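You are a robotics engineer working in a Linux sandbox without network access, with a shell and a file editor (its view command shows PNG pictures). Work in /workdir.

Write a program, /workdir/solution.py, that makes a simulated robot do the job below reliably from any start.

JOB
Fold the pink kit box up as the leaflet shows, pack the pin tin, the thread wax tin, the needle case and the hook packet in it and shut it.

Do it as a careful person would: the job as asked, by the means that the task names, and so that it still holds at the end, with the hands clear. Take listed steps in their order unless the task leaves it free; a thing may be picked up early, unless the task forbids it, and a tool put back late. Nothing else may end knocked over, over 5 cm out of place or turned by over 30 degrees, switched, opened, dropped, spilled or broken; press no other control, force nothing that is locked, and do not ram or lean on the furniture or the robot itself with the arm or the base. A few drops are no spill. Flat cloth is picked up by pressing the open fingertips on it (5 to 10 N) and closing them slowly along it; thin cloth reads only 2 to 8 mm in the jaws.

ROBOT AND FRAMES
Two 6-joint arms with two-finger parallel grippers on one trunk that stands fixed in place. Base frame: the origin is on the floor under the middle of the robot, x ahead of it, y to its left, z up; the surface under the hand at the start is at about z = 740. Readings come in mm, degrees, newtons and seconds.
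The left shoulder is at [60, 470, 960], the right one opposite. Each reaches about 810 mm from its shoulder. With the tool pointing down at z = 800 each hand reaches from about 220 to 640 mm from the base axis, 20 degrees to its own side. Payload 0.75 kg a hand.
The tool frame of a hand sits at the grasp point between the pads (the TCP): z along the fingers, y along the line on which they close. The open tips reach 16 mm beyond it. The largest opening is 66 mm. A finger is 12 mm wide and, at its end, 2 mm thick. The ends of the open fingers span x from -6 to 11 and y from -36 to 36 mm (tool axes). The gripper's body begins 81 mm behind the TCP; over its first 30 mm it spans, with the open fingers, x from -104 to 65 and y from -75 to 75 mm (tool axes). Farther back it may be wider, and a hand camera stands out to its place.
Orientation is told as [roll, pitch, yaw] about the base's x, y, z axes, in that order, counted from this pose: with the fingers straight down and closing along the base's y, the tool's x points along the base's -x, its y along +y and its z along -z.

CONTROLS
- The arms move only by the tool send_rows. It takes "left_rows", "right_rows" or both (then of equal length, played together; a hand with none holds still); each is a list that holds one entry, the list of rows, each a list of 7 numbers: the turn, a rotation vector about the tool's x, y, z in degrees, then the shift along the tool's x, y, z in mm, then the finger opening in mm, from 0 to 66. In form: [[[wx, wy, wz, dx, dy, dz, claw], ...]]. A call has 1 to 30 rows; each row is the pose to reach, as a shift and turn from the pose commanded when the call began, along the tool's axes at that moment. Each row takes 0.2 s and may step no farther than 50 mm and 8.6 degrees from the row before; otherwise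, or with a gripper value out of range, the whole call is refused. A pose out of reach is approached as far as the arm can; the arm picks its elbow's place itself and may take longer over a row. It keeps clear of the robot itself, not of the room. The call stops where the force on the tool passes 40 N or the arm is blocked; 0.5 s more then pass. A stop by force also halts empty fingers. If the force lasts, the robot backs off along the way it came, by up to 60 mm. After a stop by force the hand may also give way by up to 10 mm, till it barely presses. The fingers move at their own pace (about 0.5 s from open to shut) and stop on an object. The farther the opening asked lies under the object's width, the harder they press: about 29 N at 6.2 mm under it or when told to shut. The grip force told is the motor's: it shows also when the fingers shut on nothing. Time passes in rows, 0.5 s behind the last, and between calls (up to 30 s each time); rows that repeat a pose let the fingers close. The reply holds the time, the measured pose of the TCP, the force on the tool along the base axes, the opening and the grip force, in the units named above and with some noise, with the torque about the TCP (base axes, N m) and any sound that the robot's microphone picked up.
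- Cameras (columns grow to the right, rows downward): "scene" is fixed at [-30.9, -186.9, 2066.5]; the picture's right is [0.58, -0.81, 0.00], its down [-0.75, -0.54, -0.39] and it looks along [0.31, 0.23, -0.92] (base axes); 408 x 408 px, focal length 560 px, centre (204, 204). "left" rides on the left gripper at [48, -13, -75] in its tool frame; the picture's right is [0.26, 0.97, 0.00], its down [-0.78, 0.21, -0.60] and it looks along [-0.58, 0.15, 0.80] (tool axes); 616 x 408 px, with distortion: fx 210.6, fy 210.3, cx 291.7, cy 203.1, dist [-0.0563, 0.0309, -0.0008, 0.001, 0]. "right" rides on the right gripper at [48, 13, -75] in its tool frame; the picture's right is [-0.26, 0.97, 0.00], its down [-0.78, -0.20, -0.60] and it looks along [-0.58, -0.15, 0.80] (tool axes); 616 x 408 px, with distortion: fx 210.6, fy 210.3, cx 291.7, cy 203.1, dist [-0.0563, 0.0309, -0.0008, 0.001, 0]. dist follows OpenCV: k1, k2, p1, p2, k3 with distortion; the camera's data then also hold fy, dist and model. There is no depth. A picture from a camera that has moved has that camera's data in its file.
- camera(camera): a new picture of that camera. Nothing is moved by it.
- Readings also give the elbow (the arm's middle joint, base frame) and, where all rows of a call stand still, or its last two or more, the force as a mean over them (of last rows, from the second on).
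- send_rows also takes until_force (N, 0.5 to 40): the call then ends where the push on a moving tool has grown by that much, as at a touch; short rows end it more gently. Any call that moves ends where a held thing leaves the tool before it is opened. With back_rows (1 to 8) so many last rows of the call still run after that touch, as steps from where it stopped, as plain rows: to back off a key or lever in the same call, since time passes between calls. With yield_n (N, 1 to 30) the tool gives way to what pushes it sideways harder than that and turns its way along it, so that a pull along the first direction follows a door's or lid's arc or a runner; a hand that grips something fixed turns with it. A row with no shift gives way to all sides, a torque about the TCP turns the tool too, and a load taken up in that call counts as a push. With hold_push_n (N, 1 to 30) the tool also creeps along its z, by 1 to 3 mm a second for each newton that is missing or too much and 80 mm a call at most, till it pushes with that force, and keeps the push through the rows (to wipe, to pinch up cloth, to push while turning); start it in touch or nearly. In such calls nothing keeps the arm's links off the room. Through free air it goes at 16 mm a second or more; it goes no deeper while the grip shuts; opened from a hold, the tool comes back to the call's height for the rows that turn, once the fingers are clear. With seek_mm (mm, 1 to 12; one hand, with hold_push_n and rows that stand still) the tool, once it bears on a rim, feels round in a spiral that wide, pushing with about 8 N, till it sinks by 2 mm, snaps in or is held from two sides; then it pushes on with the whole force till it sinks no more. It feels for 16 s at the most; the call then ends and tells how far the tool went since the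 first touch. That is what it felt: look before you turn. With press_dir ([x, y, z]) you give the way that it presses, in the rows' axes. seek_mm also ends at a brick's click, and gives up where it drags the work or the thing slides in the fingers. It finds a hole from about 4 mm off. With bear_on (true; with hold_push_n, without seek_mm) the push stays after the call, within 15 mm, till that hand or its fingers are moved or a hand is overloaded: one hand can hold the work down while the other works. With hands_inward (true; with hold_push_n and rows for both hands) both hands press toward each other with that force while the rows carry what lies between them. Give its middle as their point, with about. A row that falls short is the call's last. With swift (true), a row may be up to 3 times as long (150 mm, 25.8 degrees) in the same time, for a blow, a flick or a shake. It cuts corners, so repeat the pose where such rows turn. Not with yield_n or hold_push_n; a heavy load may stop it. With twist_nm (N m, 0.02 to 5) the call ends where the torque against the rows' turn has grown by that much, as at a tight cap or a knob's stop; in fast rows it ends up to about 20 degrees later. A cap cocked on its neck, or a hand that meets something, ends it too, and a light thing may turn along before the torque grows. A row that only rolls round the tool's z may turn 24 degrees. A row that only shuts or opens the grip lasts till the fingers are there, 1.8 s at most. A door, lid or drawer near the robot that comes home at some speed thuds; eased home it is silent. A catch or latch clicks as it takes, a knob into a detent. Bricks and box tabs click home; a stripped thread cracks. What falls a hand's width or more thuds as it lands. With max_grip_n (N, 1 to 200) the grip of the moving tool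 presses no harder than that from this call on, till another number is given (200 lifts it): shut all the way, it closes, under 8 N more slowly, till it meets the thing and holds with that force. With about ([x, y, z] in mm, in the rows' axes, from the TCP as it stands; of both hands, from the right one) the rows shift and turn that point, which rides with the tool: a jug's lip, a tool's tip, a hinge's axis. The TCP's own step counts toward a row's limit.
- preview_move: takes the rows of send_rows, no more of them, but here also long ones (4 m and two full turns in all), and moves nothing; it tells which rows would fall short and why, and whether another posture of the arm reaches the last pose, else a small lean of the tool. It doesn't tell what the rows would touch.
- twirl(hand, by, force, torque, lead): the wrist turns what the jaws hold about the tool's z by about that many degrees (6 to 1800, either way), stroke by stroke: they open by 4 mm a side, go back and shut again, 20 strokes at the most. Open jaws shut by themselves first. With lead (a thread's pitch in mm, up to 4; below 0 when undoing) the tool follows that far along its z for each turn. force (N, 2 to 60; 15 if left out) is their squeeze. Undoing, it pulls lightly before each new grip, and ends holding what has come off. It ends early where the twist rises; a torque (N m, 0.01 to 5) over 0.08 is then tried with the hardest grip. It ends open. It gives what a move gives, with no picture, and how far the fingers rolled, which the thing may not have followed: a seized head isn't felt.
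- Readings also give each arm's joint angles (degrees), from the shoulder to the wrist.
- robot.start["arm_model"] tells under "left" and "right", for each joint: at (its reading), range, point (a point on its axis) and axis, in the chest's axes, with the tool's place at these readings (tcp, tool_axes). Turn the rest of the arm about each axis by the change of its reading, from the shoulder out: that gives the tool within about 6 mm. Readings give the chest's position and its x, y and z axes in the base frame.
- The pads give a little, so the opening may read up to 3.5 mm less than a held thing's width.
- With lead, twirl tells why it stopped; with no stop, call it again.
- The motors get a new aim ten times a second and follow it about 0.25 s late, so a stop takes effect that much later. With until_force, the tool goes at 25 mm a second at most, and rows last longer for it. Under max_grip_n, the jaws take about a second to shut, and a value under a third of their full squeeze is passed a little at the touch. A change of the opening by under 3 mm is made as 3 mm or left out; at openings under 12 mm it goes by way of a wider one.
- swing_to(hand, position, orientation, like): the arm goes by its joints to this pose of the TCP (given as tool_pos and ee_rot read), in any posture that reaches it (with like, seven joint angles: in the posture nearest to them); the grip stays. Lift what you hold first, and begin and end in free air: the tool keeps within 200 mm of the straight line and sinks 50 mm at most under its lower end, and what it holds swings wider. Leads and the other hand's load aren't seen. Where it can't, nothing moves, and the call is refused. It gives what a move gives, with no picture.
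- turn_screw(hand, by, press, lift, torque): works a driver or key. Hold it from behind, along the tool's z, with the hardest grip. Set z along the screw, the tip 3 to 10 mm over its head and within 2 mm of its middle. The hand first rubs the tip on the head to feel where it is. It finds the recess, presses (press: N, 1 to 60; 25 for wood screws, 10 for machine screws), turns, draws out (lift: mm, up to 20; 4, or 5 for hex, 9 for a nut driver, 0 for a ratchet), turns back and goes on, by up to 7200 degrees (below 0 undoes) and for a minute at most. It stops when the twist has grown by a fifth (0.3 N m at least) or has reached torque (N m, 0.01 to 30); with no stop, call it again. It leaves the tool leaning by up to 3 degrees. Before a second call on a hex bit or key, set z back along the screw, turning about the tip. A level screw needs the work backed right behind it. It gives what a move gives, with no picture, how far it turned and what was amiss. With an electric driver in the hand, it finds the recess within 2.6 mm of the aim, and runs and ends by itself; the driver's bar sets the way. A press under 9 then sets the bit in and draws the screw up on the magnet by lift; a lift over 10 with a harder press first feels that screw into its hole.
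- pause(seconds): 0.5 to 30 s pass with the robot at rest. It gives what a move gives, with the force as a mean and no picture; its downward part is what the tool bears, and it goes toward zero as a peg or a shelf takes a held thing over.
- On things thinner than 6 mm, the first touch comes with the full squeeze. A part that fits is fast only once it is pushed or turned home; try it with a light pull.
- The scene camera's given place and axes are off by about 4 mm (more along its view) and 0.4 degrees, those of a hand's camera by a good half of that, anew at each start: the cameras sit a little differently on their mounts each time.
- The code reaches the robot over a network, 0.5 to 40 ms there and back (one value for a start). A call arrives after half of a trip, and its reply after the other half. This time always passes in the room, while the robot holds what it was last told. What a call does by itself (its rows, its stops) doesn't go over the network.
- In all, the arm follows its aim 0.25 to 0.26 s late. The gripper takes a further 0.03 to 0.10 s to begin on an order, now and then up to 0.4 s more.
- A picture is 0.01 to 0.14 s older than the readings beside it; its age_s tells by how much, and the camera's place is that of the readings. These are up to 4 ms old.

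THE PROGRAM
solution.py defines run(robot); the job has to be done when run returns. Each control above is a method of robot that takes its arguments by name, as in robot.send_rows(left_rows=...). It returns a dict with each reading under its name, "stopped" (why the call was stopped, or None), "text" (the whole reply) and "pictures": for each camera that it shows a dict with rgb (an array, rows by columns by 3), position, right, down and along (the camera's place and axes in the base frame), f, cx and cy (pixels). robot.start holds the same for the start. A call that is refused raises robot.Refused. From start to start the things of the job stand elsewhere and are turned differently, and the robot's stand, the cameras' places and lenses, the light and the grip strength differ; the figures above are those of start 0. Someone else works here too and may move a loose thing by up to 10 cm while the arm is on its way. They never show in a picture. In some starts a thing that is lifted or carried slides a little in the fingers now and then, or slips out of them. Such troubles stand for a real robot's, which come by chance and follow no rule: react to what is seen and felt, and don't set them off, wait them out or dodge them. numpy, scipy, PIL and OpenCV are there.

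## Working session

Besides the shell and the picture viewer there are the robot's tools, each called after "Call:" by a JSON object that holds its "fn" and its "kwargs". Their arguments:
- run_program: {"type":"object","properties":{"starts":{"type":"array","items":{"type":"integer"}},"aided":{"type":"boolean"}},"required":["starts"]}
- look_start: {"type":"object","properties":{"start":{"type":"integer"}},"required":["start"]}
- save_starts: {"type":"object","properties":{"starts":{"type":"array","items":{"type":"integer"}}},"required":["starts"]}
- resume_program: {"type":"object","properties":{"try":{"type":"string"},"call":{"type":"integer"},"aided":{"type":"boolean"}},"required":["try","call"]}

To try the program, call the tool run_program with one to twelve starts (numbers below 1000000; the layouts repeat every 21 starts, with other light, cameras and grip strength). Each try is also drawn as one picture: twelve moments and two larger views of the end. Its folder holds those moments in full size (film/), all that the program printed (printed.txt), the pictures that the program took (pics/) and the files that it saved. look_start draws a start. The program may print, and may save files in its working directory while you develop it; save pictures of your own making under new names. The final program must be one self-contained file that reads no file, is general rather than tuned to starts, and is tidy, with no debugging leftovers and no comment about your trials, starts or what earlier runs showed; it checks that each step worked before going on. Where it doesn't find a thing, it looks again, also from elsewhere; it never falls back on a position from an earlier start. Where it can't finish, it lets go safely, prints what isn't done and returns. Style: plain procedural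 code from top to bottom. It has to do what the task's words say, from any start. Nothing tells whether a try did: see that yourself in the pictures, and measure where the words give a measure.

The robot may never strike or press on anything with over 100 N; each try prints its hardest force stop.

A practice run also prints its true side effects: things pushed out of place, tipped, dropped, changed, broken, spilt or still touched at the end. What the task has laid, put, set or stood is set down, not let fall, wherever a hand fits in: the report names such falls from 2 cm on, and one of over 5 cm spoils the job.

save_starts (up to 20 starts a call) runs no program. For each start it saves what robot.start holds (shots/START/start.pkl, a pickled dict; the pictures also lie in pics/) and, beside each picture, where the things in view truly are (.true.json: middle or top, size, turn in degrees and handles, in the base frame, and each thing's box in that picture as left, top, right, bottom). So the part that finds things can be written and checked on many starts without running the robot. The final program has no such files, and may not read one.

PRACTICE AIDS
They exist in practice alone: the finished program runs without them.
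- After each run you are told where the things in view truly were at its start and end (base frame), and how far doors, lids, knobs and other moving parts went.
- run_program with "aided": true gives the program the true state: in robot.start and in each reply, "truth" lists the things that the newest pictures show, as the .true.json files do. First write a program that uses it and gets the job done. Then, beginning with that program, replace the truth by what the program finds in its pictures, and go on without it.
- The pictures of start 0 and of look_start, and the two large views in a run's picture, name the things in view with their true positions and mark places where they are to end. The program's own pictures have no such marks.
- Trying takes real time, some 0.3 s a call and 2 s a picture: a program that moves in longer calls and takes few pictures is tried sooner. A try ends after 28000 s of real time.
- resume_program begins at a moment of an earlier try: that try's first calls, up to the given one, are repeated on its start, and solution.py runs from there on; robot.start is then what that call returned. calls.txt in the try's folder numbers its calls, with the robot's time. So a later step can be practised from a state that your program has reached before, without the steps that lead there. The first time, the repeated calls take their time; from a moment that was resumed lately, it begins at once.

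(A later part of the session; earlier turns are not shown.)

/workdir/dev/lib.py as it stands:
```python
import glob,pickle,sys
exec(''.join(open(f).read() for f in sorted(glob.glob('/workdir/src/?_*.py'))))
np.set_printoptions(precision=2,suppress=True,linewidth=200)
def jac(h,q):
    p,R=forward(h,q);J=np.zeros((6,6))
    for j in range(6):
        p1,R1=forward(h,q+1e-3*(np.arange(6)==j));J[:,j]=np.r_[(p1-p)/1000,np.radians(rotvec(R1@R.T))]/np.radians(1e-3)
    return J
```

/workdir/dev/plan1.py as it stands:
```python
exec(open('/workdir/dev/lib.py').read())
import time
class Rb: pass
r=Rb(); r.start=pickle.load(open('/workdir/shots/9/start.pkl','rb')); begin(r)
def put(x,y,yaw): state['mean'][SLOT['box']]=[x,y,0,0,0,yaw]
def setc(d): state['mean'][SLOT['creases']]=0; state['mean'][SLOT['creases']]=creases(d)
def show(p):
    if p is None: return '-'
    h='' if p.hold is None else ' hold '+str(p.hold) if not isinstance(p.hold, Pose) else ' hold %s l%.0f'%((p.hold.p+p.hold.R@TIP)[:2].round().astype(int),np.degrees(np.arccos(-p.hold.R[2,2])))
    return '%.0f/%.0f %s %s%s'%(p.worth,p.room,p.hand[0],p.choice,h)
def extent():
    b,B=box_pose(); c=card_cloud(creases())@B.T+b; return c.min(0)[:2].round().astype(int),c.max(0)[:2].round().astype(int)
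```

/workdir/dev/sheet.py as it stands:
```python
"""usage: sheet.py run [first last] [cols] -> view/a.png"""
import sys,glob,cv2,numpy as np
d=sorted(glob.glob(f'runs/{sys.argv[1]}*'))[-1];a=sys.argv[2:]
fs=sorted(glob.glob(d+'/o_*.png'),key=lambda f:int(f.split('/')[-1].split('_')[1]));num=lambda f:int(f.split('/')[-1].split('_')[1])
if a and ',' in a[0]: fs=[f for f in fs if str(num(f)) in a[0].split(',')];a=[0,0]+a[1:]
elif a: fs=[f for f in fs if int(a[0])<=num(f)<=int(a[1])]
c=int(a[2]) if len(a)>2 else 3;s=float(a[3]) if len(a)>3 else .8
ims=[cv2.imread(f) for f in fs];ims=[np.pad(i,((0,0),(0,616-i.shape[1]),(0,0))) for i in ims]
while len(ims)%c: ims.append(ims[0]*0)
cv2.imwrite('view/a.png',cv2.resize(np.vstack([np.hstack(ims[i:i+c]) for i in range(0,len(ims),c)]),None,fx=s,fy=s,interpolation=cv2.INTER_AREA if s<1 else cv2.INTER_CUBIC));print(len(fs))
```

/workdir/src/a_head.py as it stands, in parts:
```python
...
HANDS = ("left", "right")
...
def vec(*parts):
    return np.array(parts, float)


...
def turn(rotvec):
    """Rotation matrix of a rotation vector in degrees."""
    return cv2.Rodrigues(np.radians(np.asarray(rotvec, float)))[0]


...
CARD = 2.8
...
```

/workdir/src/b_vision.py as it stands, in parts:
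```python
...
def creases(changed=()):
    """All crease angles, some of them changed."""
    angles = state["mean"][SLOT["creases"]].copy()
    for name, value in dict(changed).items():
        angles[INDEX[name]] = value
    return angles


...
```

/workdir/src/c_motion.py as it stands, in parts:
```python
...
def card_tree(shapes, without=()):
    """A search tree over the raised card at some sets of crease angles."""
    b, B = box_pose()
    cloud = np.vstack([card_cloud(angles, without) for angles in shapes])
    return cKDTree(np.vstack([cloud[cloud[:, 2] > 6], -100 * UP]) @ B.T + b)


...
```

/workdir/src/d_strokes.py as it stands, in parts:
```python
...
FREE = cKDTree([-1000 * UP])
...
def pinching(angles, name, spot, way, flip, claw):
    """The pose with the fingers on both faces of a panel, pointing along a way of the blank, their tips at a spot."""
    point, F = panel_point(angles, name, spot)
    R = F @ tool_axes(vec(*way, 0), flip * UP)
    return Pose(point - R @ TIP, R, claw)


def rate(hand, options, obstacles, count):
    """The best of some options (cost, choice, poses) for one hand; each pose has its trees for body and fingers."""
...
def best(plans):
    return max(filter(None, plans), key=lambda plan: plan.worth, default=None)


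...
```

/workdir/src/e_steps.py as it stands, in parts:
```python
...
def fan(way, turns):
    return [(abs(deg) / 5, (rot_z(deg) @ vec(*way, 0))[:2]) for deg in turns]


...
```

Call:
{"fn": "resume_program", "kwargs": {"try": "041_start9", "call": 213, "aided": true}}

```text
start 9: the program ran to its end; ended at 469 s after 18 calls; force stops 0; side effects: none; picture: runs/042_start9/film.png
truly, at the start (base frame, mm): pink kit box middle [448.0, -71.0, 741.0], turned 0.0 degrees; pin tin middle [528.0, 374.0, 757.0], turned -88.0 degrees; pink kit box inside top [448.0, -69.0, 743.0], turned 0.0 degrees; thread wax tin middle [532.0, 294.0, 757.0], turned -88.0 degrees; needle case middle [455.0, 331.0, 757.0], turned -84.0 degrees; hook packet middle [382.0, 328.0, 757.0], turned -93.0 degrees; notions board middle [460.0, 331.0, 744.0], turned -88.0 degrees; pink kit box left side middle [328.0, -71.0, 741.0], turned to 0.0 degrees (shut 90.0, open 0.0); pink kit box left back ear middle [328.0, 25.0, 741.0], turned to 0.0 degrees (shut 90.0, open 0.0); pink kit box lid flap middle [449.0, 201.0, 741.0], turned to 0.0 degrees (shut 90.0, open 0.0); pink kit box left lid wing middle [339.0, 119.0, 741.0], turned to 0.0 degrees (shut 90.0, open 0.0); pink kit box left front ear middle [328.0, -168.0, 741.0], turned to -0.0 degrees (shut 90.0, open 0.0); pink kit box back wall middle [449.0, 25.0, 741.0], turned to -0.0 degrees (shut 90.0, open 0.0); pink kit box lid middle [449.0, 115.0, 741.0], turned to 0.0 degrees (shut 90.0, open 0.0); pink kit box front wall middle [448.0, -167.0, 741.0], turned to -0.0 degrees (shut 90.0, open 0.0); pink kit box wall top middle [448.0, -194.0, 741.0], turned to -0.0 degrees (shut 90.0, open 0.0)
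truly, at the end (base frame, mm): pink kit box middle [395.0, -108.0, 742.0], turned -19.0 degrees; pin tin middle [528.0, 374.0, 757.0], turned -88.0 degrees; pink kit box inside top [396.0, -106.0, 743.0], turned -19.0 degrees; thread wax tin middle [532.0, 294.0, 757.0], turned -88.0 degrees; needle case middle [455.0, 331.0, 757.0], turned -84.0 degrees; hook packet middle [382.0, 328.0, 757.0], turned -93.0 degrees; pink kit box inner wall middle [374.0, -169.0, 767.0], turned to 96.3 degrees (shut 90.0, open 0.0); pink kit box front wall middle [372.0, -176.0, 766.0], turned to 89.4 degrees (shut 90.0, open 0.0); pink kit box wall top middle [373.0, -173.0, 790.0], turned to 82.8 degrees (shut 90.0, open 0.0); pink kit box right side middle [486.0, -140.0, 766.0], turned to 90.9 degrees (shut 90.0, open 0.0); pink kit box right back ear middle [485.0, -63.0, 765.0], turned to 81.4 degrees (shut 90.0, open 0.0); pink kit box back wall middle [427.0, -17.0, 742.0], turned to -0.0 degrees (shut 90.0, open 0.0); pink kit box left lid wing middle [354.0, 107.0, 742.0], turned to 0.3 degrees (shut 90.0, open 0.0); pink kit box lid middle [457.0, 68.0, 742.0], turned to -0.0 degrees (shut 90.0, open 0.0); pink kit box right lid wing middle [562.0, 35.0, 742.0], turned to 0.1 degrees (shut 90.0, open 0.0); kit box leaflet middle [713.0, -19.0, 873.0], turned -87.0 degrees
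truly, parts that move: pink kit box left side turns from 90 (shut) to 0 (open) degrees: 0 at the start, 0 to 91.6 on the way, 91.6 at the end; pink kit box left back ear turns from 90 (shut) to 0 (open) degrees: 0 at the start, 0 to 81.6 on the way, 81.6 at the end; pink kit box lid flap turns from 90 (shut) to 0 (open) degrees: 0 at the start, 0 to 0 on the way, 0 at the end; pink kit box left lid wing turns from 90 (shut) to 0 (open) degrees: 0 at the start, 0 to 0.3 on the way, 0.3 at the end; pink kit box left front ear turns from 90 (shut) to 0 (open) degrees: -0 at the start, -0 to 90.1 on the way, 90 at the end; pink kit box back wall turns from 90 (shut) to 0 (open) degrees: -0 at the start, -0.7 to 0.4 on the way, -0 at the end; pink kit box lid turns from 90 (shut) to 0 (open) degrees: 0 at the start, 0 to 0 on the way, -0 at the end; pink kit box front wall turns from 90 (shut) to 0 (open) degrees: -0 at the start, -0 to 90.7 on the way, 89.4 at the end
```

```bash
cd /workdir; cat runs/042*/dbg.txt | cut -c1-330; python3 dev/sheet.py 042 180 260 2 0.9
```

```text
[215] above l tip[-85. -68. 54.3] err[0. 1.4 -4.8] q[67 52 62 14 37 132] F5 w0.0 g26.4 (396,-107,2,-18) front=91 rim=59 inner=121 ssi-=91 ssi+=91
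[216] on l tip[-85.4 -68.2 50.6] err[-0.4 1.3 -0.6] q[67 52 62 15 36 131] F18 w0.0 g25.0 (396,-107,2,-18,t1) front=90 rim=59 inner=120 back=-1 ssi-=91 ssi+=91
[217] press l tip[-85.4 -67.7 50.5] err[-0. 0.4 -0.] q[67 52 62 14 36 132] F25 w0.0 g25.7 (396,-107,2,-18) front=90 rim=60 inner=120 ssi-=91 ssi+=91
CHECKPOINT pressing at call 218
[219] lean -6 r tip[52.5 -65. 19.4] err[-0.1 0.9 -1.2] q[40 38 89 -5 54 61] F15 w9.0 g31.3 (396,-108,1,-19) front=90 rim=67 inner=113 ssi-=91 ssi+=91
[220] lean -12 r tip[52.4 -64.9 18.2] err[-0.1 1.2 -1.7] q[41 41 84 -7 61 64] F16 w10.9 g32.7 (396,-108,1,-19) front=90 rim=77 inner=104 ssi-=92 ssi+=91
[221] heard: click, click
[221] lean -18 r tip[52.3 -64.9 16.3] err[-0.3 0.8 -2.6] q[43 45 78 -10 69 66] F19 w14.3 g32.9 (396,-108,1,-19) front=91 rim=80 inner=101 ssi-=92 ssi+=91
[222] lean -24 r tip[52.3 -64.8 14.2] err[-0.2 0.4 -3.6] q[44 49 71 -12 77 67] F21 w17.9 g33.0 (396,-107,1,-19) front=91 rim=80 inner=100 ssi-=92 ssi+=91
[223] press more l tip[-85.3 -66. 48.2] err[0. 0. -0.] q[67 52 62 13 36 132] F31 w0.0 g25.9 (396,-107,1,-18) front=91 rim=81 inner=100 ssi-=92 ssi+=91
[225] eased r tip[52.4 -64.1 13.9] err[-0.2 0.7 -3.7] q[44 50 71 -12 77 67] F10 w18.8 g9.5 (396,-107,2,-18) front=90 rim=82 inner=98 ssi-=92 ssi+=91
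[226] upright r tip[52.3 -65.4 16.5] err[-0.3 -0.8 -4.8] q[39 36 94 -1 46 58] F15 w9.0 g7.9 (396,-108,2,-19) front=90 rim=85 inner=96 ssi-=92 ssi+=91
[227] squeezed r tip[52.1 -70. 16.6] err[-0.4 -1.1 -4.9] q[39 36 95 -1 46 58] F11 w8.4 g33.2 (396,-108,2,-19) front=90 rim=85 inner=96 ssi-=92 ssi+=91
[230] free r tip[51.2 -70.3 16.5] err[-1.2 -1.3 -4.8] q[39 36 95 -1 46 58] F10 w30.2 g0.0 (395,-108,2,-19) front=89 rim=83 inner=96 ssi-=92 ssi+=91
CHECKPOINT front at call 231
4
```

```bash
cd /workdir; cat >> src/e_steps.py <<'EOF'


# ---------------------------------------------------------------- the back wall

BACK_CREASE = vec(0, 71.6, CARD / 2)


def tipped(pose, bend):
    """A hand's pose once the tray that it holds is tipped over the back crease."""
    T = turn([-bend, 0, 0])
    return pose._replace(p=BACK_CREASE + T @ (pose.p - BACK_CREASE), R=T @ pose.R)


def wall_grips():
    """Grips (cost, wall, spot, way) on the tray's three standing walls."""
    turns = (0, -15, 15, -30, 30, -45, 45, -55, 55)
    return ([(cost / 2, ("side", s), (s * 112, y), way) for s in (-1, 1) for y in (-25, 0, 25) for cost, way in fan((-s, 0), turns)]
            + [(cost / 2, "front", (x, -88), way) for x in (-45, 0, 45) for cost, way in fan((0, 1), turns)])


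def plan_tipping():
    plans = []
    for cost, name, spot, way in wall_grips():
        walls = ["front", "rim", "inner", ("front ear", -1), ("front ear", 1)] if name == "front" else [name]
        tree = card_tree([creases()], walls)
        options = [(cost, (name, (spot, way, flip)), [tipped(pinching(creases(), name, spot, way, flip, 20), bend)
                                                      for bend in (0, 25, 50, 75, 95)]) for flip in (-1, 1)]
        plans += [plan for hand in HANDS for plan in rate(hand, options, [(tree, tree)] + [(FREE, FREE)] * 4, 1)]
    return best(plans)
EOF
cat > /tmp/t.py <<'EOF'
exec(open('/workdir/dev/plan1.py').read())
setc({"front":90,"rim":85,"inner":95,("side",1):91,("side",-1):91,("front ear",1):90,("front ear",-1):90,("back ear",1):82,("back ear",-1):82})
for pl in [(386,-109,-19),(386,-116,0),(350,-100,-30),(330,-50,-50),(380,60,180),(400,-10,180),(380,40,205),(340,40,225)]:
    put(*pl); t=time.time(); print(pl,*extent(),show(plan_tipping()),round(time.time()-t,1))
EOF
python3 /tmp/t.py
```

```text
(386, -109, -19) [ 272 -208] [585 191] -10/-8 l (('side', -1), ((-112, -25), array([ 0.97, -0.26]), 1)) 0.7
(386, -116, 0) [ 254 -188] [518 176] - 0.4
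(350, -100, -30) [ 231 -210] [579 190] 7/7 l (('side', -1), ((-112, -25), array([1., 0.]), 1)) 0.4
(330, -50, -50) [ 213 -170] [602 198] 13/16 l ('front', ((45, -88), array([0.5 , 0.87]), 1)) 0.4
(380, 60, 180) [ 248 -232] [512 132] 2/2 r (('side', 1), ((112, 0), array([-1.,  0.]), -1)) 0.4
(400, -10, 180) [ 268 -302] [532  62] 5/7 r (('side', 1), ((112, 0), array([-0.97,  0.26]), -1)) 0.4
(380, 40, 205) [ 262 -257] [596 146] 25/25 r (('side', 1), ((112, -25), array([-1.,  0.]), -1)) 0.4
(340, 40, 225) [ 221 -220] [600 159] 21/24 r ('front', ((-45, -88), array([-0.5 ,  0.87]), -1)) 0.4
```

```bash
cd /workdir && wc -l src/*.py dev/*.py && cat src/a_head.py
```

```text
  249 src/a_head.py
  299 src/b_vision.py
  226 src/c_motion.py
  320 src/d_strokes.py
   65 src/dbg.py
  217 src/e_steps.py
   55 dev/base0.py
   29 dev/cal0.py
   38 dev/cal1.py
   42 dev/common.py
   64 dev/e.py
   28 dev/kin.py
    8 dev/lib.py
    8 dev/mk.py
   12 dev/plan1.py
   15 dev/rect.py
   14 dev/servo.py
   16 dev/shape.py
   10 dev/sheet.py
   20 dev/stiff.py
  101 dev/v0.py
 1836 total
"""Fold the pink kit box, pack the four notions in it and shut it."""
import re
from collections import namedtuple
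from itertools import product

import cv2
import numpy as np
from scipy.ndimage import map_coordinates
from scipy.spatial import cKDTree
from scipy.spatial.distance import cdist
from scipy.spatial.transform import Rotation

TABLE = 740.0
HANDS = ("left", "right")
UP = np.array([0.0, 0.0, 1.0])


class Trouble(Exception):
    """A step did not work and cannot be mended."""


class Mishap(Exception):
    """A stroke went wrong and may be tried again."""


# ---------------------------------------------------------------- geometry

def vec(*parts):
    return np.array(parts, float)


def unit(v):
    return np.asarray(v, float) / np.linalg.norm(v)


def turn(rotvec):
    """Rotation matrix of a rotation vector in degrees."""
    return cv2.Rodrigues(np.radians(np.asarray(rotvec, float)))[0]


def rotvec(R):
    return Rotation.from_matrix(R).as_rotvec(degrees=True)


def rot_y(deg):
    c, s = np.cos(np.radians(deg)), np.sin(np.radians(deg))
    return np.array([[c, 0, s], [0, 1, 0], [-s, 0, c]])


def rot_z(deg):
    c, s = np.cos(np.radians(deg)), np.sin(np.radians(deg))
    return np.array([[c, -s, 0], [s, c, 0], [0, 0, 1]])


def wrap(deg):
    return (deg + 180) % 360 - 180


def tool_axes(along, closing):
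    """Tool axes with the fingers along one direction, closing as near as may be along another."""
    z = unit(along)
    y = unit(closing - z * (z @ closing))
    return np.stack([np.cross(y, z), y, z], 1)


# ---------------------------------------------------------------- the arms

SIDE = {"left": 1, "right": -1}
UPPER_ARM, ELBOW_OFFSET, FOREARM, WRIST = 300.0, 59.55, 300.0, 199.7


def shoulder(hand):
    return vec(60, 470 * SIDE[hand], 960)


def forward(hand, q):
    """Pose of the TCP at the six joint angles q."""
    s = -SIDE[hand]
    upper = rot_z(s * q[0]) @ rot_y(q[1])
    fore = upper @ rot_y(q[2])
    R = fore @ rot_z(s * q[3]) @ rot_y(q[4]) @ rot_z(s * q[5])
    return shoulder(hand) + upper @ vec(ELBOW_OFFSET, 0, UPPER_ARM) + FOREARM * fore[:, 2] + WRIST * R[:, 2], R


def inverse(hand, p, R):
    """Joint angles for a pose of the TCP; beyond reach, those of the stretched arm."""
    s = -SIDE[hand]
    w = p - WRIST * R[:, 2] - shoulder(hand)
    upper, offset = np.hypot(UPPER_ARM, ELBOW_OFFSET), np.arctan2(ELBOW_OFFSET, UPPER_ARM)
    bend = np.arccos(np.clip((w @ w - upper ** 2 - FOREARM ** 2) / (2 * upper * FOREARM), -1, 1))
    lift = np.arctan2(np.hypot(w[0], w[1]), w[2]) - np.arctan2(FOREARM * np.sin(bend), upper + FOREARM * np.cos(bend))
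    waist, lift, elbow = np.degrees([np.arctan2(w[1], w[0]), lift - offset, bend + offset])
    M = (rot_z(waist) @ rot_y(lift + elbow)).T @ R
    roll, pitch, spin = np.degrees([np.arctan2(M[1, 2], M[0, 2]), np.arccos(np.clip(M[2, 2], -1, 1)),
                                    np.arctan2(M[2, 1], -M[2, 0])])
    return vec(s * waist, lift, elbow, s * roll, pitch, s * spin)


def joint_margin(hand, p, R):
    """Degrees by which a pose stays inside the joint ranges and away from the arm's singular postures."""
    q = inverse(hand, p, R)
    return min(68 - q[1], (q[2] - 42) / 2, 170 - q[2], 170 - abs(q[3]), q[4] - 10, 124 - q[4], 172 - abs(q[5]))


# ---------------------------------------------------------------- the hands

TIP = vec(2.8, 0, 16)


def fingertip(finger, claw):
    """Middle of a fingertip's inner edge in the tool frame; finger is +1 or -1, or 0 for the point between them."""
    return TIP + vec(0, finger * claw / 2, 0)


def finger_edges(finger, claw):
    """Points along the four long edges of a finger, or of both."""
    tip = np.array([(-2, 0, 16), (7.5, 0, 16), (-2, 2.3, 16), (7.5, 2.3, 16)])
    root = np.array([(-23, 3, -44), (27, 3, -44), (-20, 27, -44), (22, 27, -44)])
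    points = (tip + (root - tip) * np.linspace(0, 1, 61)[:, None, None]).reshape(-1, 3) + vec(0, claw / 2, 0)
    return np.vstack([points * [1, s, 1] for s in ([finger] if finger else [-1, 1])])


FINGER_BALLS = np.array([(2.8, 1.5, 12, 5), (2.8, 4, 0, 9), (8, 8, -15, 11), (-4, 8, -15, 11), (14, 14, -38, 16),
                         (-12, 14, -38, 16), (8, 15, -60, 18), (-8, 15, -60, 18)])
BODY_BALLS = np.array([(x, y, -82, 20) for x in (-10, 10) for y in (-62, -35, 0, 35, 62)] + [
    (-12, 0, -113, 33), (-55, 0, -120, 16), (-80, 0, -115, 30), (-100, 0, -112, 31), (50, 13, -79, 18),
    (50, -13, -79, 18), (0, 0, -150, 38), (0, 0, -195, 40)])
FINGERS = 2 * len(FINGER_BALLS)


def hand_balls(hand, p, R, claw):
    """Centres and radii of balls that cover the fingers (they come first), the gripper and the forearm."""
    finger = FINGER_BALLS + [0, claw / 2, 0, 0]
    balls = np.vstack([finger, finger * [1, -1, 1, 1], BODY_BALLS])
    q = inverse(hand, p, R)
    forearm = rot_z(-SIDE[hand] * q[0]) @ rot_y(q[1] + q[2])[:, 2]
    return (np.vstack([balls[:, :3] @ R.T + p, p - WRIST * R[:, 2] - np.outer([50, 100, 150, 200], forearm)]),
            np.r_[balls[:, 3], 32, 32, 35, 35])


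def gap_between(a, b):
    return (cdist(a[0], b[0]) - a[1][:, None] - b[1]).min()


# ---------------------------------------------------------------- the blank

CARD = 2.8


def both_halves(half):
    return half + [(-x, y) for x, y in half[::-1]]


def blank_panels():
    """Each panel's parent, a point of its crease, its direction from the crease and its outline, lying flat.

    The box frame has its origin under the middle of the floor and its y toward the lid."""
    panels = {
        "floor": (None, None, None, both_halves([(96.4, -71.6), (96.4, 71.6)])),
        "front": ("floor", (0, -71.6), (0, -1), both_halves([(96.4, -119.7), (96.4, -71.6)])),
        "rim": ("front", (0, -119.7), (0, -1), both_halves([(94.2, -126.4), (94.6, -119.7)])),
        "inner": ("rim", (0, -126.4), (0, -1), both_halves(
            [(36, -170.9), (37.7, -173.7), (69.8, -173.7), (71.5, -170.9), (91.4, -170.9), (94.2, -126.4)])),
        "back": ("floor", (0, 71.6), (0, 1), both_halves([(96.4, 71.6), (96.4, 119.7)])),
        "lid": ("back", (0, 119.7), (0, 1), both_halves([(92, 119.7), (92, 252.7)])),
        "flap": ("lid", (0, 252.7), (0, 1), both_halves([(87.8, 252.7), (76.3, 292.2)]))}
    pairs = {
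        "side": ("floor", (96.4, 0), (1, 0), [(96.4, -68.3), (144.4, -68.3), (144.4, 68.3), (96.4, 68.3)]),
        "front ear": ("side", (0, -68.3), (0, -1),
                      [(99.7, -126.6), (133, -126.6), (142.9, -106.7), (142.9, -68.3), (99.7, -68.3)]),
        "back ear": ("side", (0, 68.3), (0, 1),
                     [(99.7, 68.3), (142.9, 68.3), (142.9, 103.3), (133, 122.6), (99.7, 122.6)]),
        "wing": ("lid", (92, 0), (1, 0),
                 [(92, 124.3), (102, 127.5), (109.5, 132.7), (116, 140), (132.2, 171), (132.2, 229.6), (92, 245.8)])}
    for s in (-1, 1):
        for name, (parent, crease, way, outline) in pairs.items():
            panels[name, s] = ((parent, s) if parent in pairs else parent, (s * crease[0], crease[1]),
                               (s * way[0], way[1]), [(s * x, y) for x, y in outline][::s])
    return panels


PANELS = blank_panels()
NAMES = list(PANELS)
INDEX = {name: i for i, name in enumerate(NAMES)}


def blank_samples():
    """A map of the flat blank (half millimetres), and points with tangents along every panel's outline."""
    layout = np.full((1000, 640), -1, np.int16)
    rows = []
    for i, name in enumerate(NAMES):
        outline = np.array(PANELS[name][3], float)
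        cv2.fillPoly(layout, [np.round((outline + [160, 190]) * 32).astype(np.int32)], i, shift=4)
        for a, b in zip(outline, np.roll(outline, -1, 0)):
            n = max(1, int(np.linalg.norm(b - a) / 2))
            rows += [(i, *(a + (b - a) * (k + 0.5) / n), 0, *unit(b - a), 0) for k in range(n)]
    rows = np.array(rows)
    return layout, rows[:, 0].astype(int), rows[:, 1:4], rows[:, 4:7]


def carried_by(name):
    return [] if name == "floor" else [name] + carried_by(PANELS[name][0])


LAYOUT, EDGE_PANEL, EDGE_POINT, EDGE_TANGENT = blank_samples()
MOVED_BY = np.array([[crease in carried_by(name) for crease in NAMES] for name in NAMES])


def panel_frames(angles):
    """For each panel the turn and shift that take it from the flat blank to its place in the box frame."""
    R, t = np.zeros((len(NAMES), 3, 3)), np.zeros((len(NAMES), 3))
    R[0], t[0] = np.eye(3), UP * CARD / 2
    for i in range(1, len(NAMES)):
        parent, crease, way, _ = PANELS[NAMES[i]]
        j, fold, c = INDEX[parent], turn(vec(way[1], -way[0], 0) * angles[i]), vec(*crease, 0)
        R[i], t[i] = R[j] @ fold, t[j] + R[j] @ (c - fold @ c)
    return R, t


def panel_at(x, y):
    """Number of the panel at points of the flat blank, or -1."""
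    return LAYOUT[np.clip((y + 190) * 2 + 0.5, 0, 999).astype(int), np.clip((x + 160) * 2 + 0.5, 0, 639).astype(int)]


def cast(frames, origin, rays):
    """How far along each ray it first meets the card (inf where it does not)."""
    depth = np.full(len(rays), np.inf)
    for i, (R, t) in enumerate(zip(*frames)):
        o, d = (origin - t) @ R, rays @ R
        for face in (-CARD / 2, CARD / 2):
            k = (face - o[2]) / np.where(abs(d[:, 2]) < 1e-9, 1e-9, d[:, 2])
            hit = (panel_at(o[0] + k * d[:, 0], o[1] + k * d[:, 1]) == i) & (k > 0)
            depth = np.where(hit, np.minimum(depth, k), depth)
    return depth


def card_cloud(angles, without=()):
    """Points that cover the card, but for some panels, in the box frame."""
    x, y = (grid.ravel() for grid in np.meshgrid(np.arange(-144, 145, 6.0), np.arange(-170, 292, 6.0)))
    panel = np.r_[panel_at(x, y), EDGE_PANEL[::2]]
    keep = ~np.isin(panel, [-1] + [INDEX[name] for name in without])
    R, t = panel_frames(angles)
    return np.einsum("nij,nj->ni", R[panel[keep]], np.vstack([np.c_[x, y, 0 * x], EDGE_POINT[::2]])[keep]) + t[panel[keep]]


def panel_point(angles, name, spot):
    """Where a spot of the flat blank lies in the box frame, and the axes of its panel."""
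    R, t = (part[INDEX[name]] for part in panel_frames(angles))
    return R @ vec(*spot, 0) + t, R
```

```bash
cd /workdir && cat src/b_vision.py
```

```text
# ---------------------------------------------------------------- pictures

def camera_given(picture):
    axes = np.stack([picture["right"], picture["down"], picture["along"]], 1)
    return np.array(picture["position"], float), Rotation.from_matrix(axes).as_matrix()


def lens(picture):
    K = np.array([[picture["f"], 0, picture["cx"] - 0.5], [0, picture.get("fy", picture["f"]), picture["cy"] - 0.5],
                  [0, 0, 1]])
    return K, np.array(picture.get("dist", np.zeros(5)), float)


def undistort(picture, pixels):
    """Pixels as points of the ideal image plane, one unit before the camera."""
    if len(pixels) == 0:
        return np.zeros((0, 2))
    pixels = np.array(pixels, float).reshape(-1, 1, 2)
    return cv2.undistortPointsIter(pixels, *lens(picture), None, None, (3, 15, 1e-4)).reshape(-1, 2)


def colours(picture):
    """The smoothed picture and its log ratios red/green and blue/green, balanced on the cutting mat."""
    image = cv2.GaussianBlur(picture["rgb"].astype(np.float32), (0, 0), 0.9) + 2
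    red, blue = np.log(image[..., 0] / image[..., 1]), np.log(image[..., 2] / image[..., 1])
    mat = (red < -0.25) & (red > -0.65) & (blue < -0.1) & (blue > -0.45) & (image[..., 1] > 50)
    if mat.sum() > 1500:
        red, blue = red - np.median(red[mat]) - 0.44, blue - np.median(blue[mat]) - 0.23
    return image, red, blue


def card_and_mat(image, red, blue):
    card = (red > 0.14) & (red < 0.6) & (blue > -0.12) & (blue < 0.13) & (image[..., 0] > 70)
    return card, (red < -0.17) & (blue < -0.08) & (image[..., 1] > 35)


def find_edges(picture, layer, least, bright, dark):
    """Edges of a layer between two masks, on the ideal image plane, with normals toward the dark side."""
    gx, gy = (cv2.Sobel(layer, cv2.CV_32F, *d) / 8 for d in ((1, 0), (0, 1)))
    strength = np.hypot(gx, gy)
    rows, cols = (i + 4 for i in np.nonzero(strength[4:-4, 4:-4] > least))
    pixels, peak = np.stack([cols, rows], 1).astype(float), strength[rows, cols]
    normals = -np.stack([gx[rows, cols], gy[rows, cols]], 1) / peak[:, None]

    def beside(values, step, order=0):
        return map_coordinates(values, (pixels + step * normals).T[::-1], order=order, mode="nearest")

    before, after = beside(strength, -1, 1), beside(strength, 1, 1)
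    keep = (peak > before) & (peak >= after) & beside(bright, -2.5) & beside(dark, 2.5)
    shift = 0.5 * (before - after) / np.minimum(before - 2 * peak + after, -1e-6)
    pixels, normals = (pixels + shift[:, None] * normals)[keep], normals[keep]
    points = undistort(picture, pixels)
    along = undistort(picture, pixels + normals[:, ::-1] * [-1, 1]) - points
    return points, along[:, ::-1] * [1, -1] / np.linalg.norm(along, axis=1, keepdims=True)


def card_edges(picture):
    image, red, blue = colours(picture)
    return find_edges(picture, image[..., 0], 5, *card_and_mat(image, red, blue))


# ---------------------------------------------------------------- the estimate
# One Gaussian estimate holds the box's pose, its crease angles, and the errors of the arms and cameras.

def state_slots():
    sizes = {"box": 6, "creases": len(NAMES), "scene": 6}
    for hand in HANDS:
        sizes.update({(hand, "offset"): 6, (hand, "play"): 6, (hand, "mount"): 6, (hand, "sag"): 2})
    ends = np.cumsum(list(sizes.values()))
    return {name: np.arange(end - n, end) for (name, n), end in zip(sizes.items(), ends)}, ends[-1]


SLOT, STATE_SIZE = state_slots()
PLAY = vec(0.3, 0.15, 0.2, 0.3, 0.3, 0.35)
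state = {}


def begin_estimate(start):
    spread = np.zeros(STATE_SIZE)
    spread[SLOT["box"]] = [30, 30, 0.1, 0.03, 0.03, 8]
    spread[SLOT["creases"]] = 0.1
    spread[SLOT["scene"]] = [4, 4, 7, 0.4, 0.4, 0.4]
    for hand in HANDS:
        spread[SLOT[hand, "offset"]] = [1.5, 1.5, 1.5, 3, 3, 3]
        spread[SLOT[hand, "play"]] = PLAY
        spread[SLOT[hand, "mount"]] = [2, 2, 3.5, 0.3, 0.3, 0.3]
        spread[SLOT[hand, "sag"]] = 0.7
        p, R = read_pose(start, hand)
        o, C = camera_given(start["pictures"][hand])
        state["mount", hand] = (o - p) @ R, R.T @ C
    state["mean"], state["cov"] = np.zeros(STATE_SIZE), np.diag(spread ** 2)


def read_pose(reply, hand):
    R = Rotation.from_euler("xyz", reply[hand + "_ee_rot"], degrees=True).as_matrix()
    return np.array(reply[hand + "_tool_pos"], float), R @ np.diag([-1.0, 1.0, -1.0])


def reset(slots, mean, spread):
    """Forget what is known of some entries of the estimate."""
    state["cov"][slots, :] = state["cov"][:, slots] = 0
    state["mean"][slots], state["cov"][slots, slots] = mean, np.square(spread)


def loosen(slots, spread):
    state["cov"][slots, slots] += np.square(spread)


def joint_error(hand, q, x):
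    """True minus read joint angles."""
    error = x[SLOT[hand, "offset"]] + x[SLOT[hand, "play"]]
    error[1:3] += x[SLOT[hand, "sag"]] * (np.sin(np.radians([q[1] + 11, q[1] + q[2]])) - 0.8)
    return error


def true_from_read(hand, p, R, x=None):
    q = inverse(hand, p, R)
    return forward(hand, q + joint_error(hand, q, state["mean"] if x is None else x))


def box_pose(x=None):
    box = (state["mean"] if x is None else x)[SLOT["box"]]
    return box[:3] + UP * TABLE, turn([box[3], box[4], 0]) @ rot_z(box[5])


def angle(name):
    return state["mean"][SLOT["creases"][INDEX[name]]]


def creases(changed=()):
    """All crease angles, some of them changed."""
    angles = state["mean"][SLOT["creases"]].copy()
    for name, value in dict(changed).items():
        angles[INDEX[name]] = value
    return angles


def camera_pose(view, x=None):
    """Where the camera of a view truly was."""
    x = state["mean"] if x is None else x
    if view["camera"] == "scene":
        (o, C), error = camera_given(view["picture"]), x[SLOT["scene"]]
        return o + error[:3], turn(error[3:]) @ C
    hand = view["camera"]
    (p, R), (o, C), error = true_from_read(hand, *view["read"], x), state["mount", hand], x[SLOT[hand, "mount"]]
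    return p + R @ (o + error[:3]), R @ turn(error[3:]) @ C


def camera_in_box(view, x):
    (o, C), (b, B) = camera_pose(view, x), box_pose(x)
    return (o - b) @ B, B.T @ C


def camera_jacobian(view, x):
    """How the camera's place and axes in the box frame change with the estimate."""
    camera = view["camera"]
    own = [SLOT["scene"]] if camera == "scene" else [SLOT[camera, part] for part in ("offset", "mount", "sag")]
    o, C = camera_in_box(view, x)
    J = np.zeros((6, STATE_SIZE))
    for i in np.concatenate([SLOT["box"], *own]):
        o1, C1 = camera_in_box(view, x + 0.01 * (np.arange(STATE_SIZE) == i))
        W = C1 @ C.T
        J[:, i] = np.r_[o1 - o, W[2, 1], W[0, 2], W[1, 0]] / 0.01
    if camera != "scene":
        J[:, SLOT[camera, "play"]] = J[:, SLOT[camera, "offset"]]
    return J


def model_outline(frames, o, C, f):
    """The box's outline as a camera sees it: panels, points in the box frame, image points and outward normals."""
    R, t = frames[0][EDGE_PANEL], frames[1][EDGE_PANEL]
    eye = np.einsum("nij,ni->nj", R, o - t) - EDGE_POINT
    rim_seen = eye[:, 0] * EDGE_TANGENT[:, 1] - eye[:, 1] * EDGE_TANGENT[:, 0] > 0
    flat = EDGE_POINT + np.outer(np.sign(eye[:, 2]) * np.where(rim_seen, -1, 1), UP * CARD / 2)
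    points = np.einsum("nij,nj->ni", R, flat) + t
    seen, tangent = (points - o) @ C, np.einsum("nij,nj->ni", R, EDGE_TANGENT) @ C
    image = seen[:, :2] / np.maximum(seen[:, 2:], 1)
    along = tangent[:, :2] - image * tangent[:, 2:]
    normals = along[:, ::-1] * [-1, 1] * np.sign(eye[:, 2:]) / (np.linalg.norm(along, axis=1, keepdims=True) + 1e-9)
    k = np.nonzero((seen[:, 2] > 20) & (abs(image) < 2.2).all(1))[0]
    k = k[np.isinf(cast(frames, o, np.c_[image[k] + normals[k] * 1.5 / f, np.ones(len(k))] @ C.T))]
    return EDGE_PANEL[k], points[k], image[k], normals[k]


def edge_residuals(view, x, reach):
    """Match the view's edges to the model: residuals (pixels), their Jacobian, and which of them matched."""
    (edge, edge_normal), f = view["edges"], view["picture"]["f"]
    frames = panel_frames(x[SLOT["creases"]])
    o, C = camera_in_box(view, x)
    panel, points, image, normals = model_outline(frames, o, C, f)
    if len(panel) == 0 or len(edge) == 0:
        return np.zeros(0), np.zeros((0, STATE_SIZE)), np.zeros(0, bool)
    gap, j = cKDTree(np.c_[image * f, normals * reach]).query(np.c_[edge * f, edge_normal * reach])
    panel, points, image, normals = panel[j], points[j], image[j], normals[j]
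    gradient = np.c_[normals, -(normals * image).sum(1)] @ C.T * f / ((points - o) @ C[:, 2:])
    J = np.c_[-gradient, np.cross(gradient, points - o)] @ camera_jacobian(view, x)
    for i in range(1, len(NAMES)):
        _, crease, way, _ = PANELS[NAMES[i]]
        axis, pivot = frames[0][i] @ vec(way[1], -way[0], 0), frames[0][i] @ vec(*crease, 0) + frames[1][i]
        J[:, SLOT["creases"][i]] = np.radians(np.cross(points - pivot, gradient) @ axis) * MOVED_BY[panel, i]
    return ((image - edge) * normals).sum(1) * f, J, gap < reach


def fit_view(view, x=None, scales=(16, 10, 6, 4, 2.5, 1.5, 1, 1)):
    """The estimate as one view would change it: mean, covariance, and the number of edge points explained."""
    prior, information = state["mean"], np.linalg.inv(state["cov"])
    x = (prior if x is None else x).copy()
    for scale in scales:
        residual, J, matched = edge_residuals(view, x, 3 * scale + 6)
        weight = matched / (1 + (residual / scale) ** 2) ** 2 / (10 * scale ** 2)
        H = information + J.T @ (J * weight[:, None])
        x -= np.linalg.solve(H, J.T @ (weight * residual) + information @ (x - prior))
    return x, np.linalg.inv(H), int((matched & (abs(residual) < 1.5)).sum())


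def fit_fingers(hand, picture, claw):
    """Learn where a hand's camera sits from the outline of the fingertips; tells whether they were made out."""
    image = colours(picture)[0]
    dark = (image.max(2) < 110) & (np.ptp(image, axis=2) < 22)
    edge, edge_normal = find_edges(picture, image.mean(2), 5, ~dark, dark)
    corners = np.array([(-9.7, 2.2, -6), (-2, 0, 16), (7.5, 0, 16), (7.5, 3.2, 16), (12.1, 12.2, -6)]) + [0, claw / 2, 0]
    lines = [(s, corners[i] * [1, s, 1], corners[i + 1] * [1, s, 1]) for s in (-1, 1) for i in (0, 1, 3)]
    points = np.vstack([np.linspace(a, b, 24)[2:-2] for _, a, b in lines])
    tangents = np.repeat([s * (b - a) for s, a, b in lines], 20, 0)
    (o, C), slots, f = state["mount", hand], SLOT[hand, "mount"], picture["f"]
    prior, information, x = state["mean"], np.linalg.inv(state["cov"]), state["mean"].copy()
    for scale in (8, 5, 3, 2, 1, 1):
        eye, axes = o + x[slots[:3]], turn(x[slots[3:]]) @ C
        seen, tangent = (points - eye) @ axes, tangents @ axes
        image = seen[:, :2] / seen[:, 2:]
        normals = (tangent[:, :2] - image * tangent[:, 2:])[:, ::-1] * [-1, 1]
        normals /= np.linalg.norm(normals, axis=1, keepdims=True)
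        gap, j = cKDTree(np.c_[edge * f, edge_normal * 25]).query(np.c_[image * f, normals * 25])
        residual = ((image - edge[j]) * normals).sum(1) * f
        gradient = np.c_[normals, -(normals * image).sum(1)] @ axes.T * f / seen[:, 2:]
        J = np.zeros((len(points), STATE_SIZE))
        J[:, slots] = np.c_[-gradient, np.radians(np.cross(gradient, points - eye))]
        weight = (gap < 3 * scale + 3) / (1 + (residual / scale) ** 2) ** 2 / (3 * scale ** 2)
        H = information + J.T @ (J * weight[:, None])
        x -= np.linalg.solve(H, J.T @ (weight * residual) + information @ (x - prior))
    found = ((gap < 5) & (abs(residual) < 1)).reshape(6, -1).mean(1).min() > 0.4
    if found:
        state["mean"], state["cov"] = x, np.linalg.inv(H)
    return found


def make_view(camera, picture, reply):
    return {"camera": camera, "picture": picture, "edges": card_edges(picture),
            "read": None if camera == "scene" else read_pose(reply, camera)}



def pixels_of(view, points):
    """Where points of the base frame lie in a view's picture; those behind the camera or far aside, outside it."""
    o, C = camera_pose(view)
    seen = (np.reshape(points, (-1, 3)) - o) @ C
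    pixels = cv2.projectPoints(seen, np.zeros(3), np.zeros(3), *lens(view["picture"]))[0].reshape(-1, 2)
    pixels[(seen[:, 2] < 5) | (abs(seen[:, :2]).max(1) > 2.2 * seen[:, 2])] = -99
    return pixels


def on_plane(view, layer, xs, ys, z):
    """A layer of a picture as it lies on a level plane; rows go along x and columns along y."""
    grid = np.stack(np.meshgrid(xs, ys, [z], indexing="ij"), -1)
    return cv2.remap(layer.astype(np.float32), pixels_of(view, grid).astype(np.float32).reshape(len(xs), -1, 2), None,
                     cv2.INTER_LINEAR)


def box_candidates(view, yaws, cell=6):
    """Places (x, y, yaw) at which the card, folded as it is, covers most of the pink in a view; the best first."""
    image, red, blue = colours(view["picture"])
    card, hidden = card_and_mat(image, red, blue)[0], (image.max(2) < 110) & (np.ptp(image, axis=2) < 22)
    xs, ys = np.arange(-120, 960, cell), np.arange(-840, 780, cell)
    pink = on_plane(view, np.where(card, 1, np.where(hidden, 0, -1)), xs, ys, TABLE)
    eye, cloud, found = camera_pose(view)[0] - box_pose()[0], card_cloud(creases()), []
    for yaw in yaws:
        points = cloud @ rot_z(yaw).T
        cells = np.round((points[:, :2] - np.outer(points[:, 2] / eye[2], eye[:2])) / cell).astype(int)
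        shadow = np.zeros(np.ptp(cells, axis=0) + 1, np.float32)
        shadow[tuple((cells - cells.min(0)).T)] = 1
        cover = cv2.matchTemplate(pink, cv2.morphologyEx(shadow, cv2.MORPH_CLOSE, np.ones((3, 3))), cv2.TM_CCORR)
        corner = np.unravel_index(cover.argmax(), cover.shape) - cells.min(0)
        found.append((cover.max(), vec(xs[0] + corner[0] * cell, ys[0] + corner[1] * cell, yaw)))
    return [place for _, place in sorted(found, key=lambda entry: -entry[0])]


def box_is_near(place, spread):
    reset(SLOT["box"][[0, 1, 5]], place, [spread, spread, spread / 2])


def find_box(view, yaws):
    """Search a whole view for the box; tells the share of the card's edges that the place found explains."""
    fits = []
    for place in box_candidates(view, yaws)[:5]:
        box_is_near(place, 12)
        fits.append(fit_view(view))
    state["mean"], state["cov"], explained = max(fits, key=lambda fit: fit[2])
    return explained / max(len(view["edges"][0]), 100)
```

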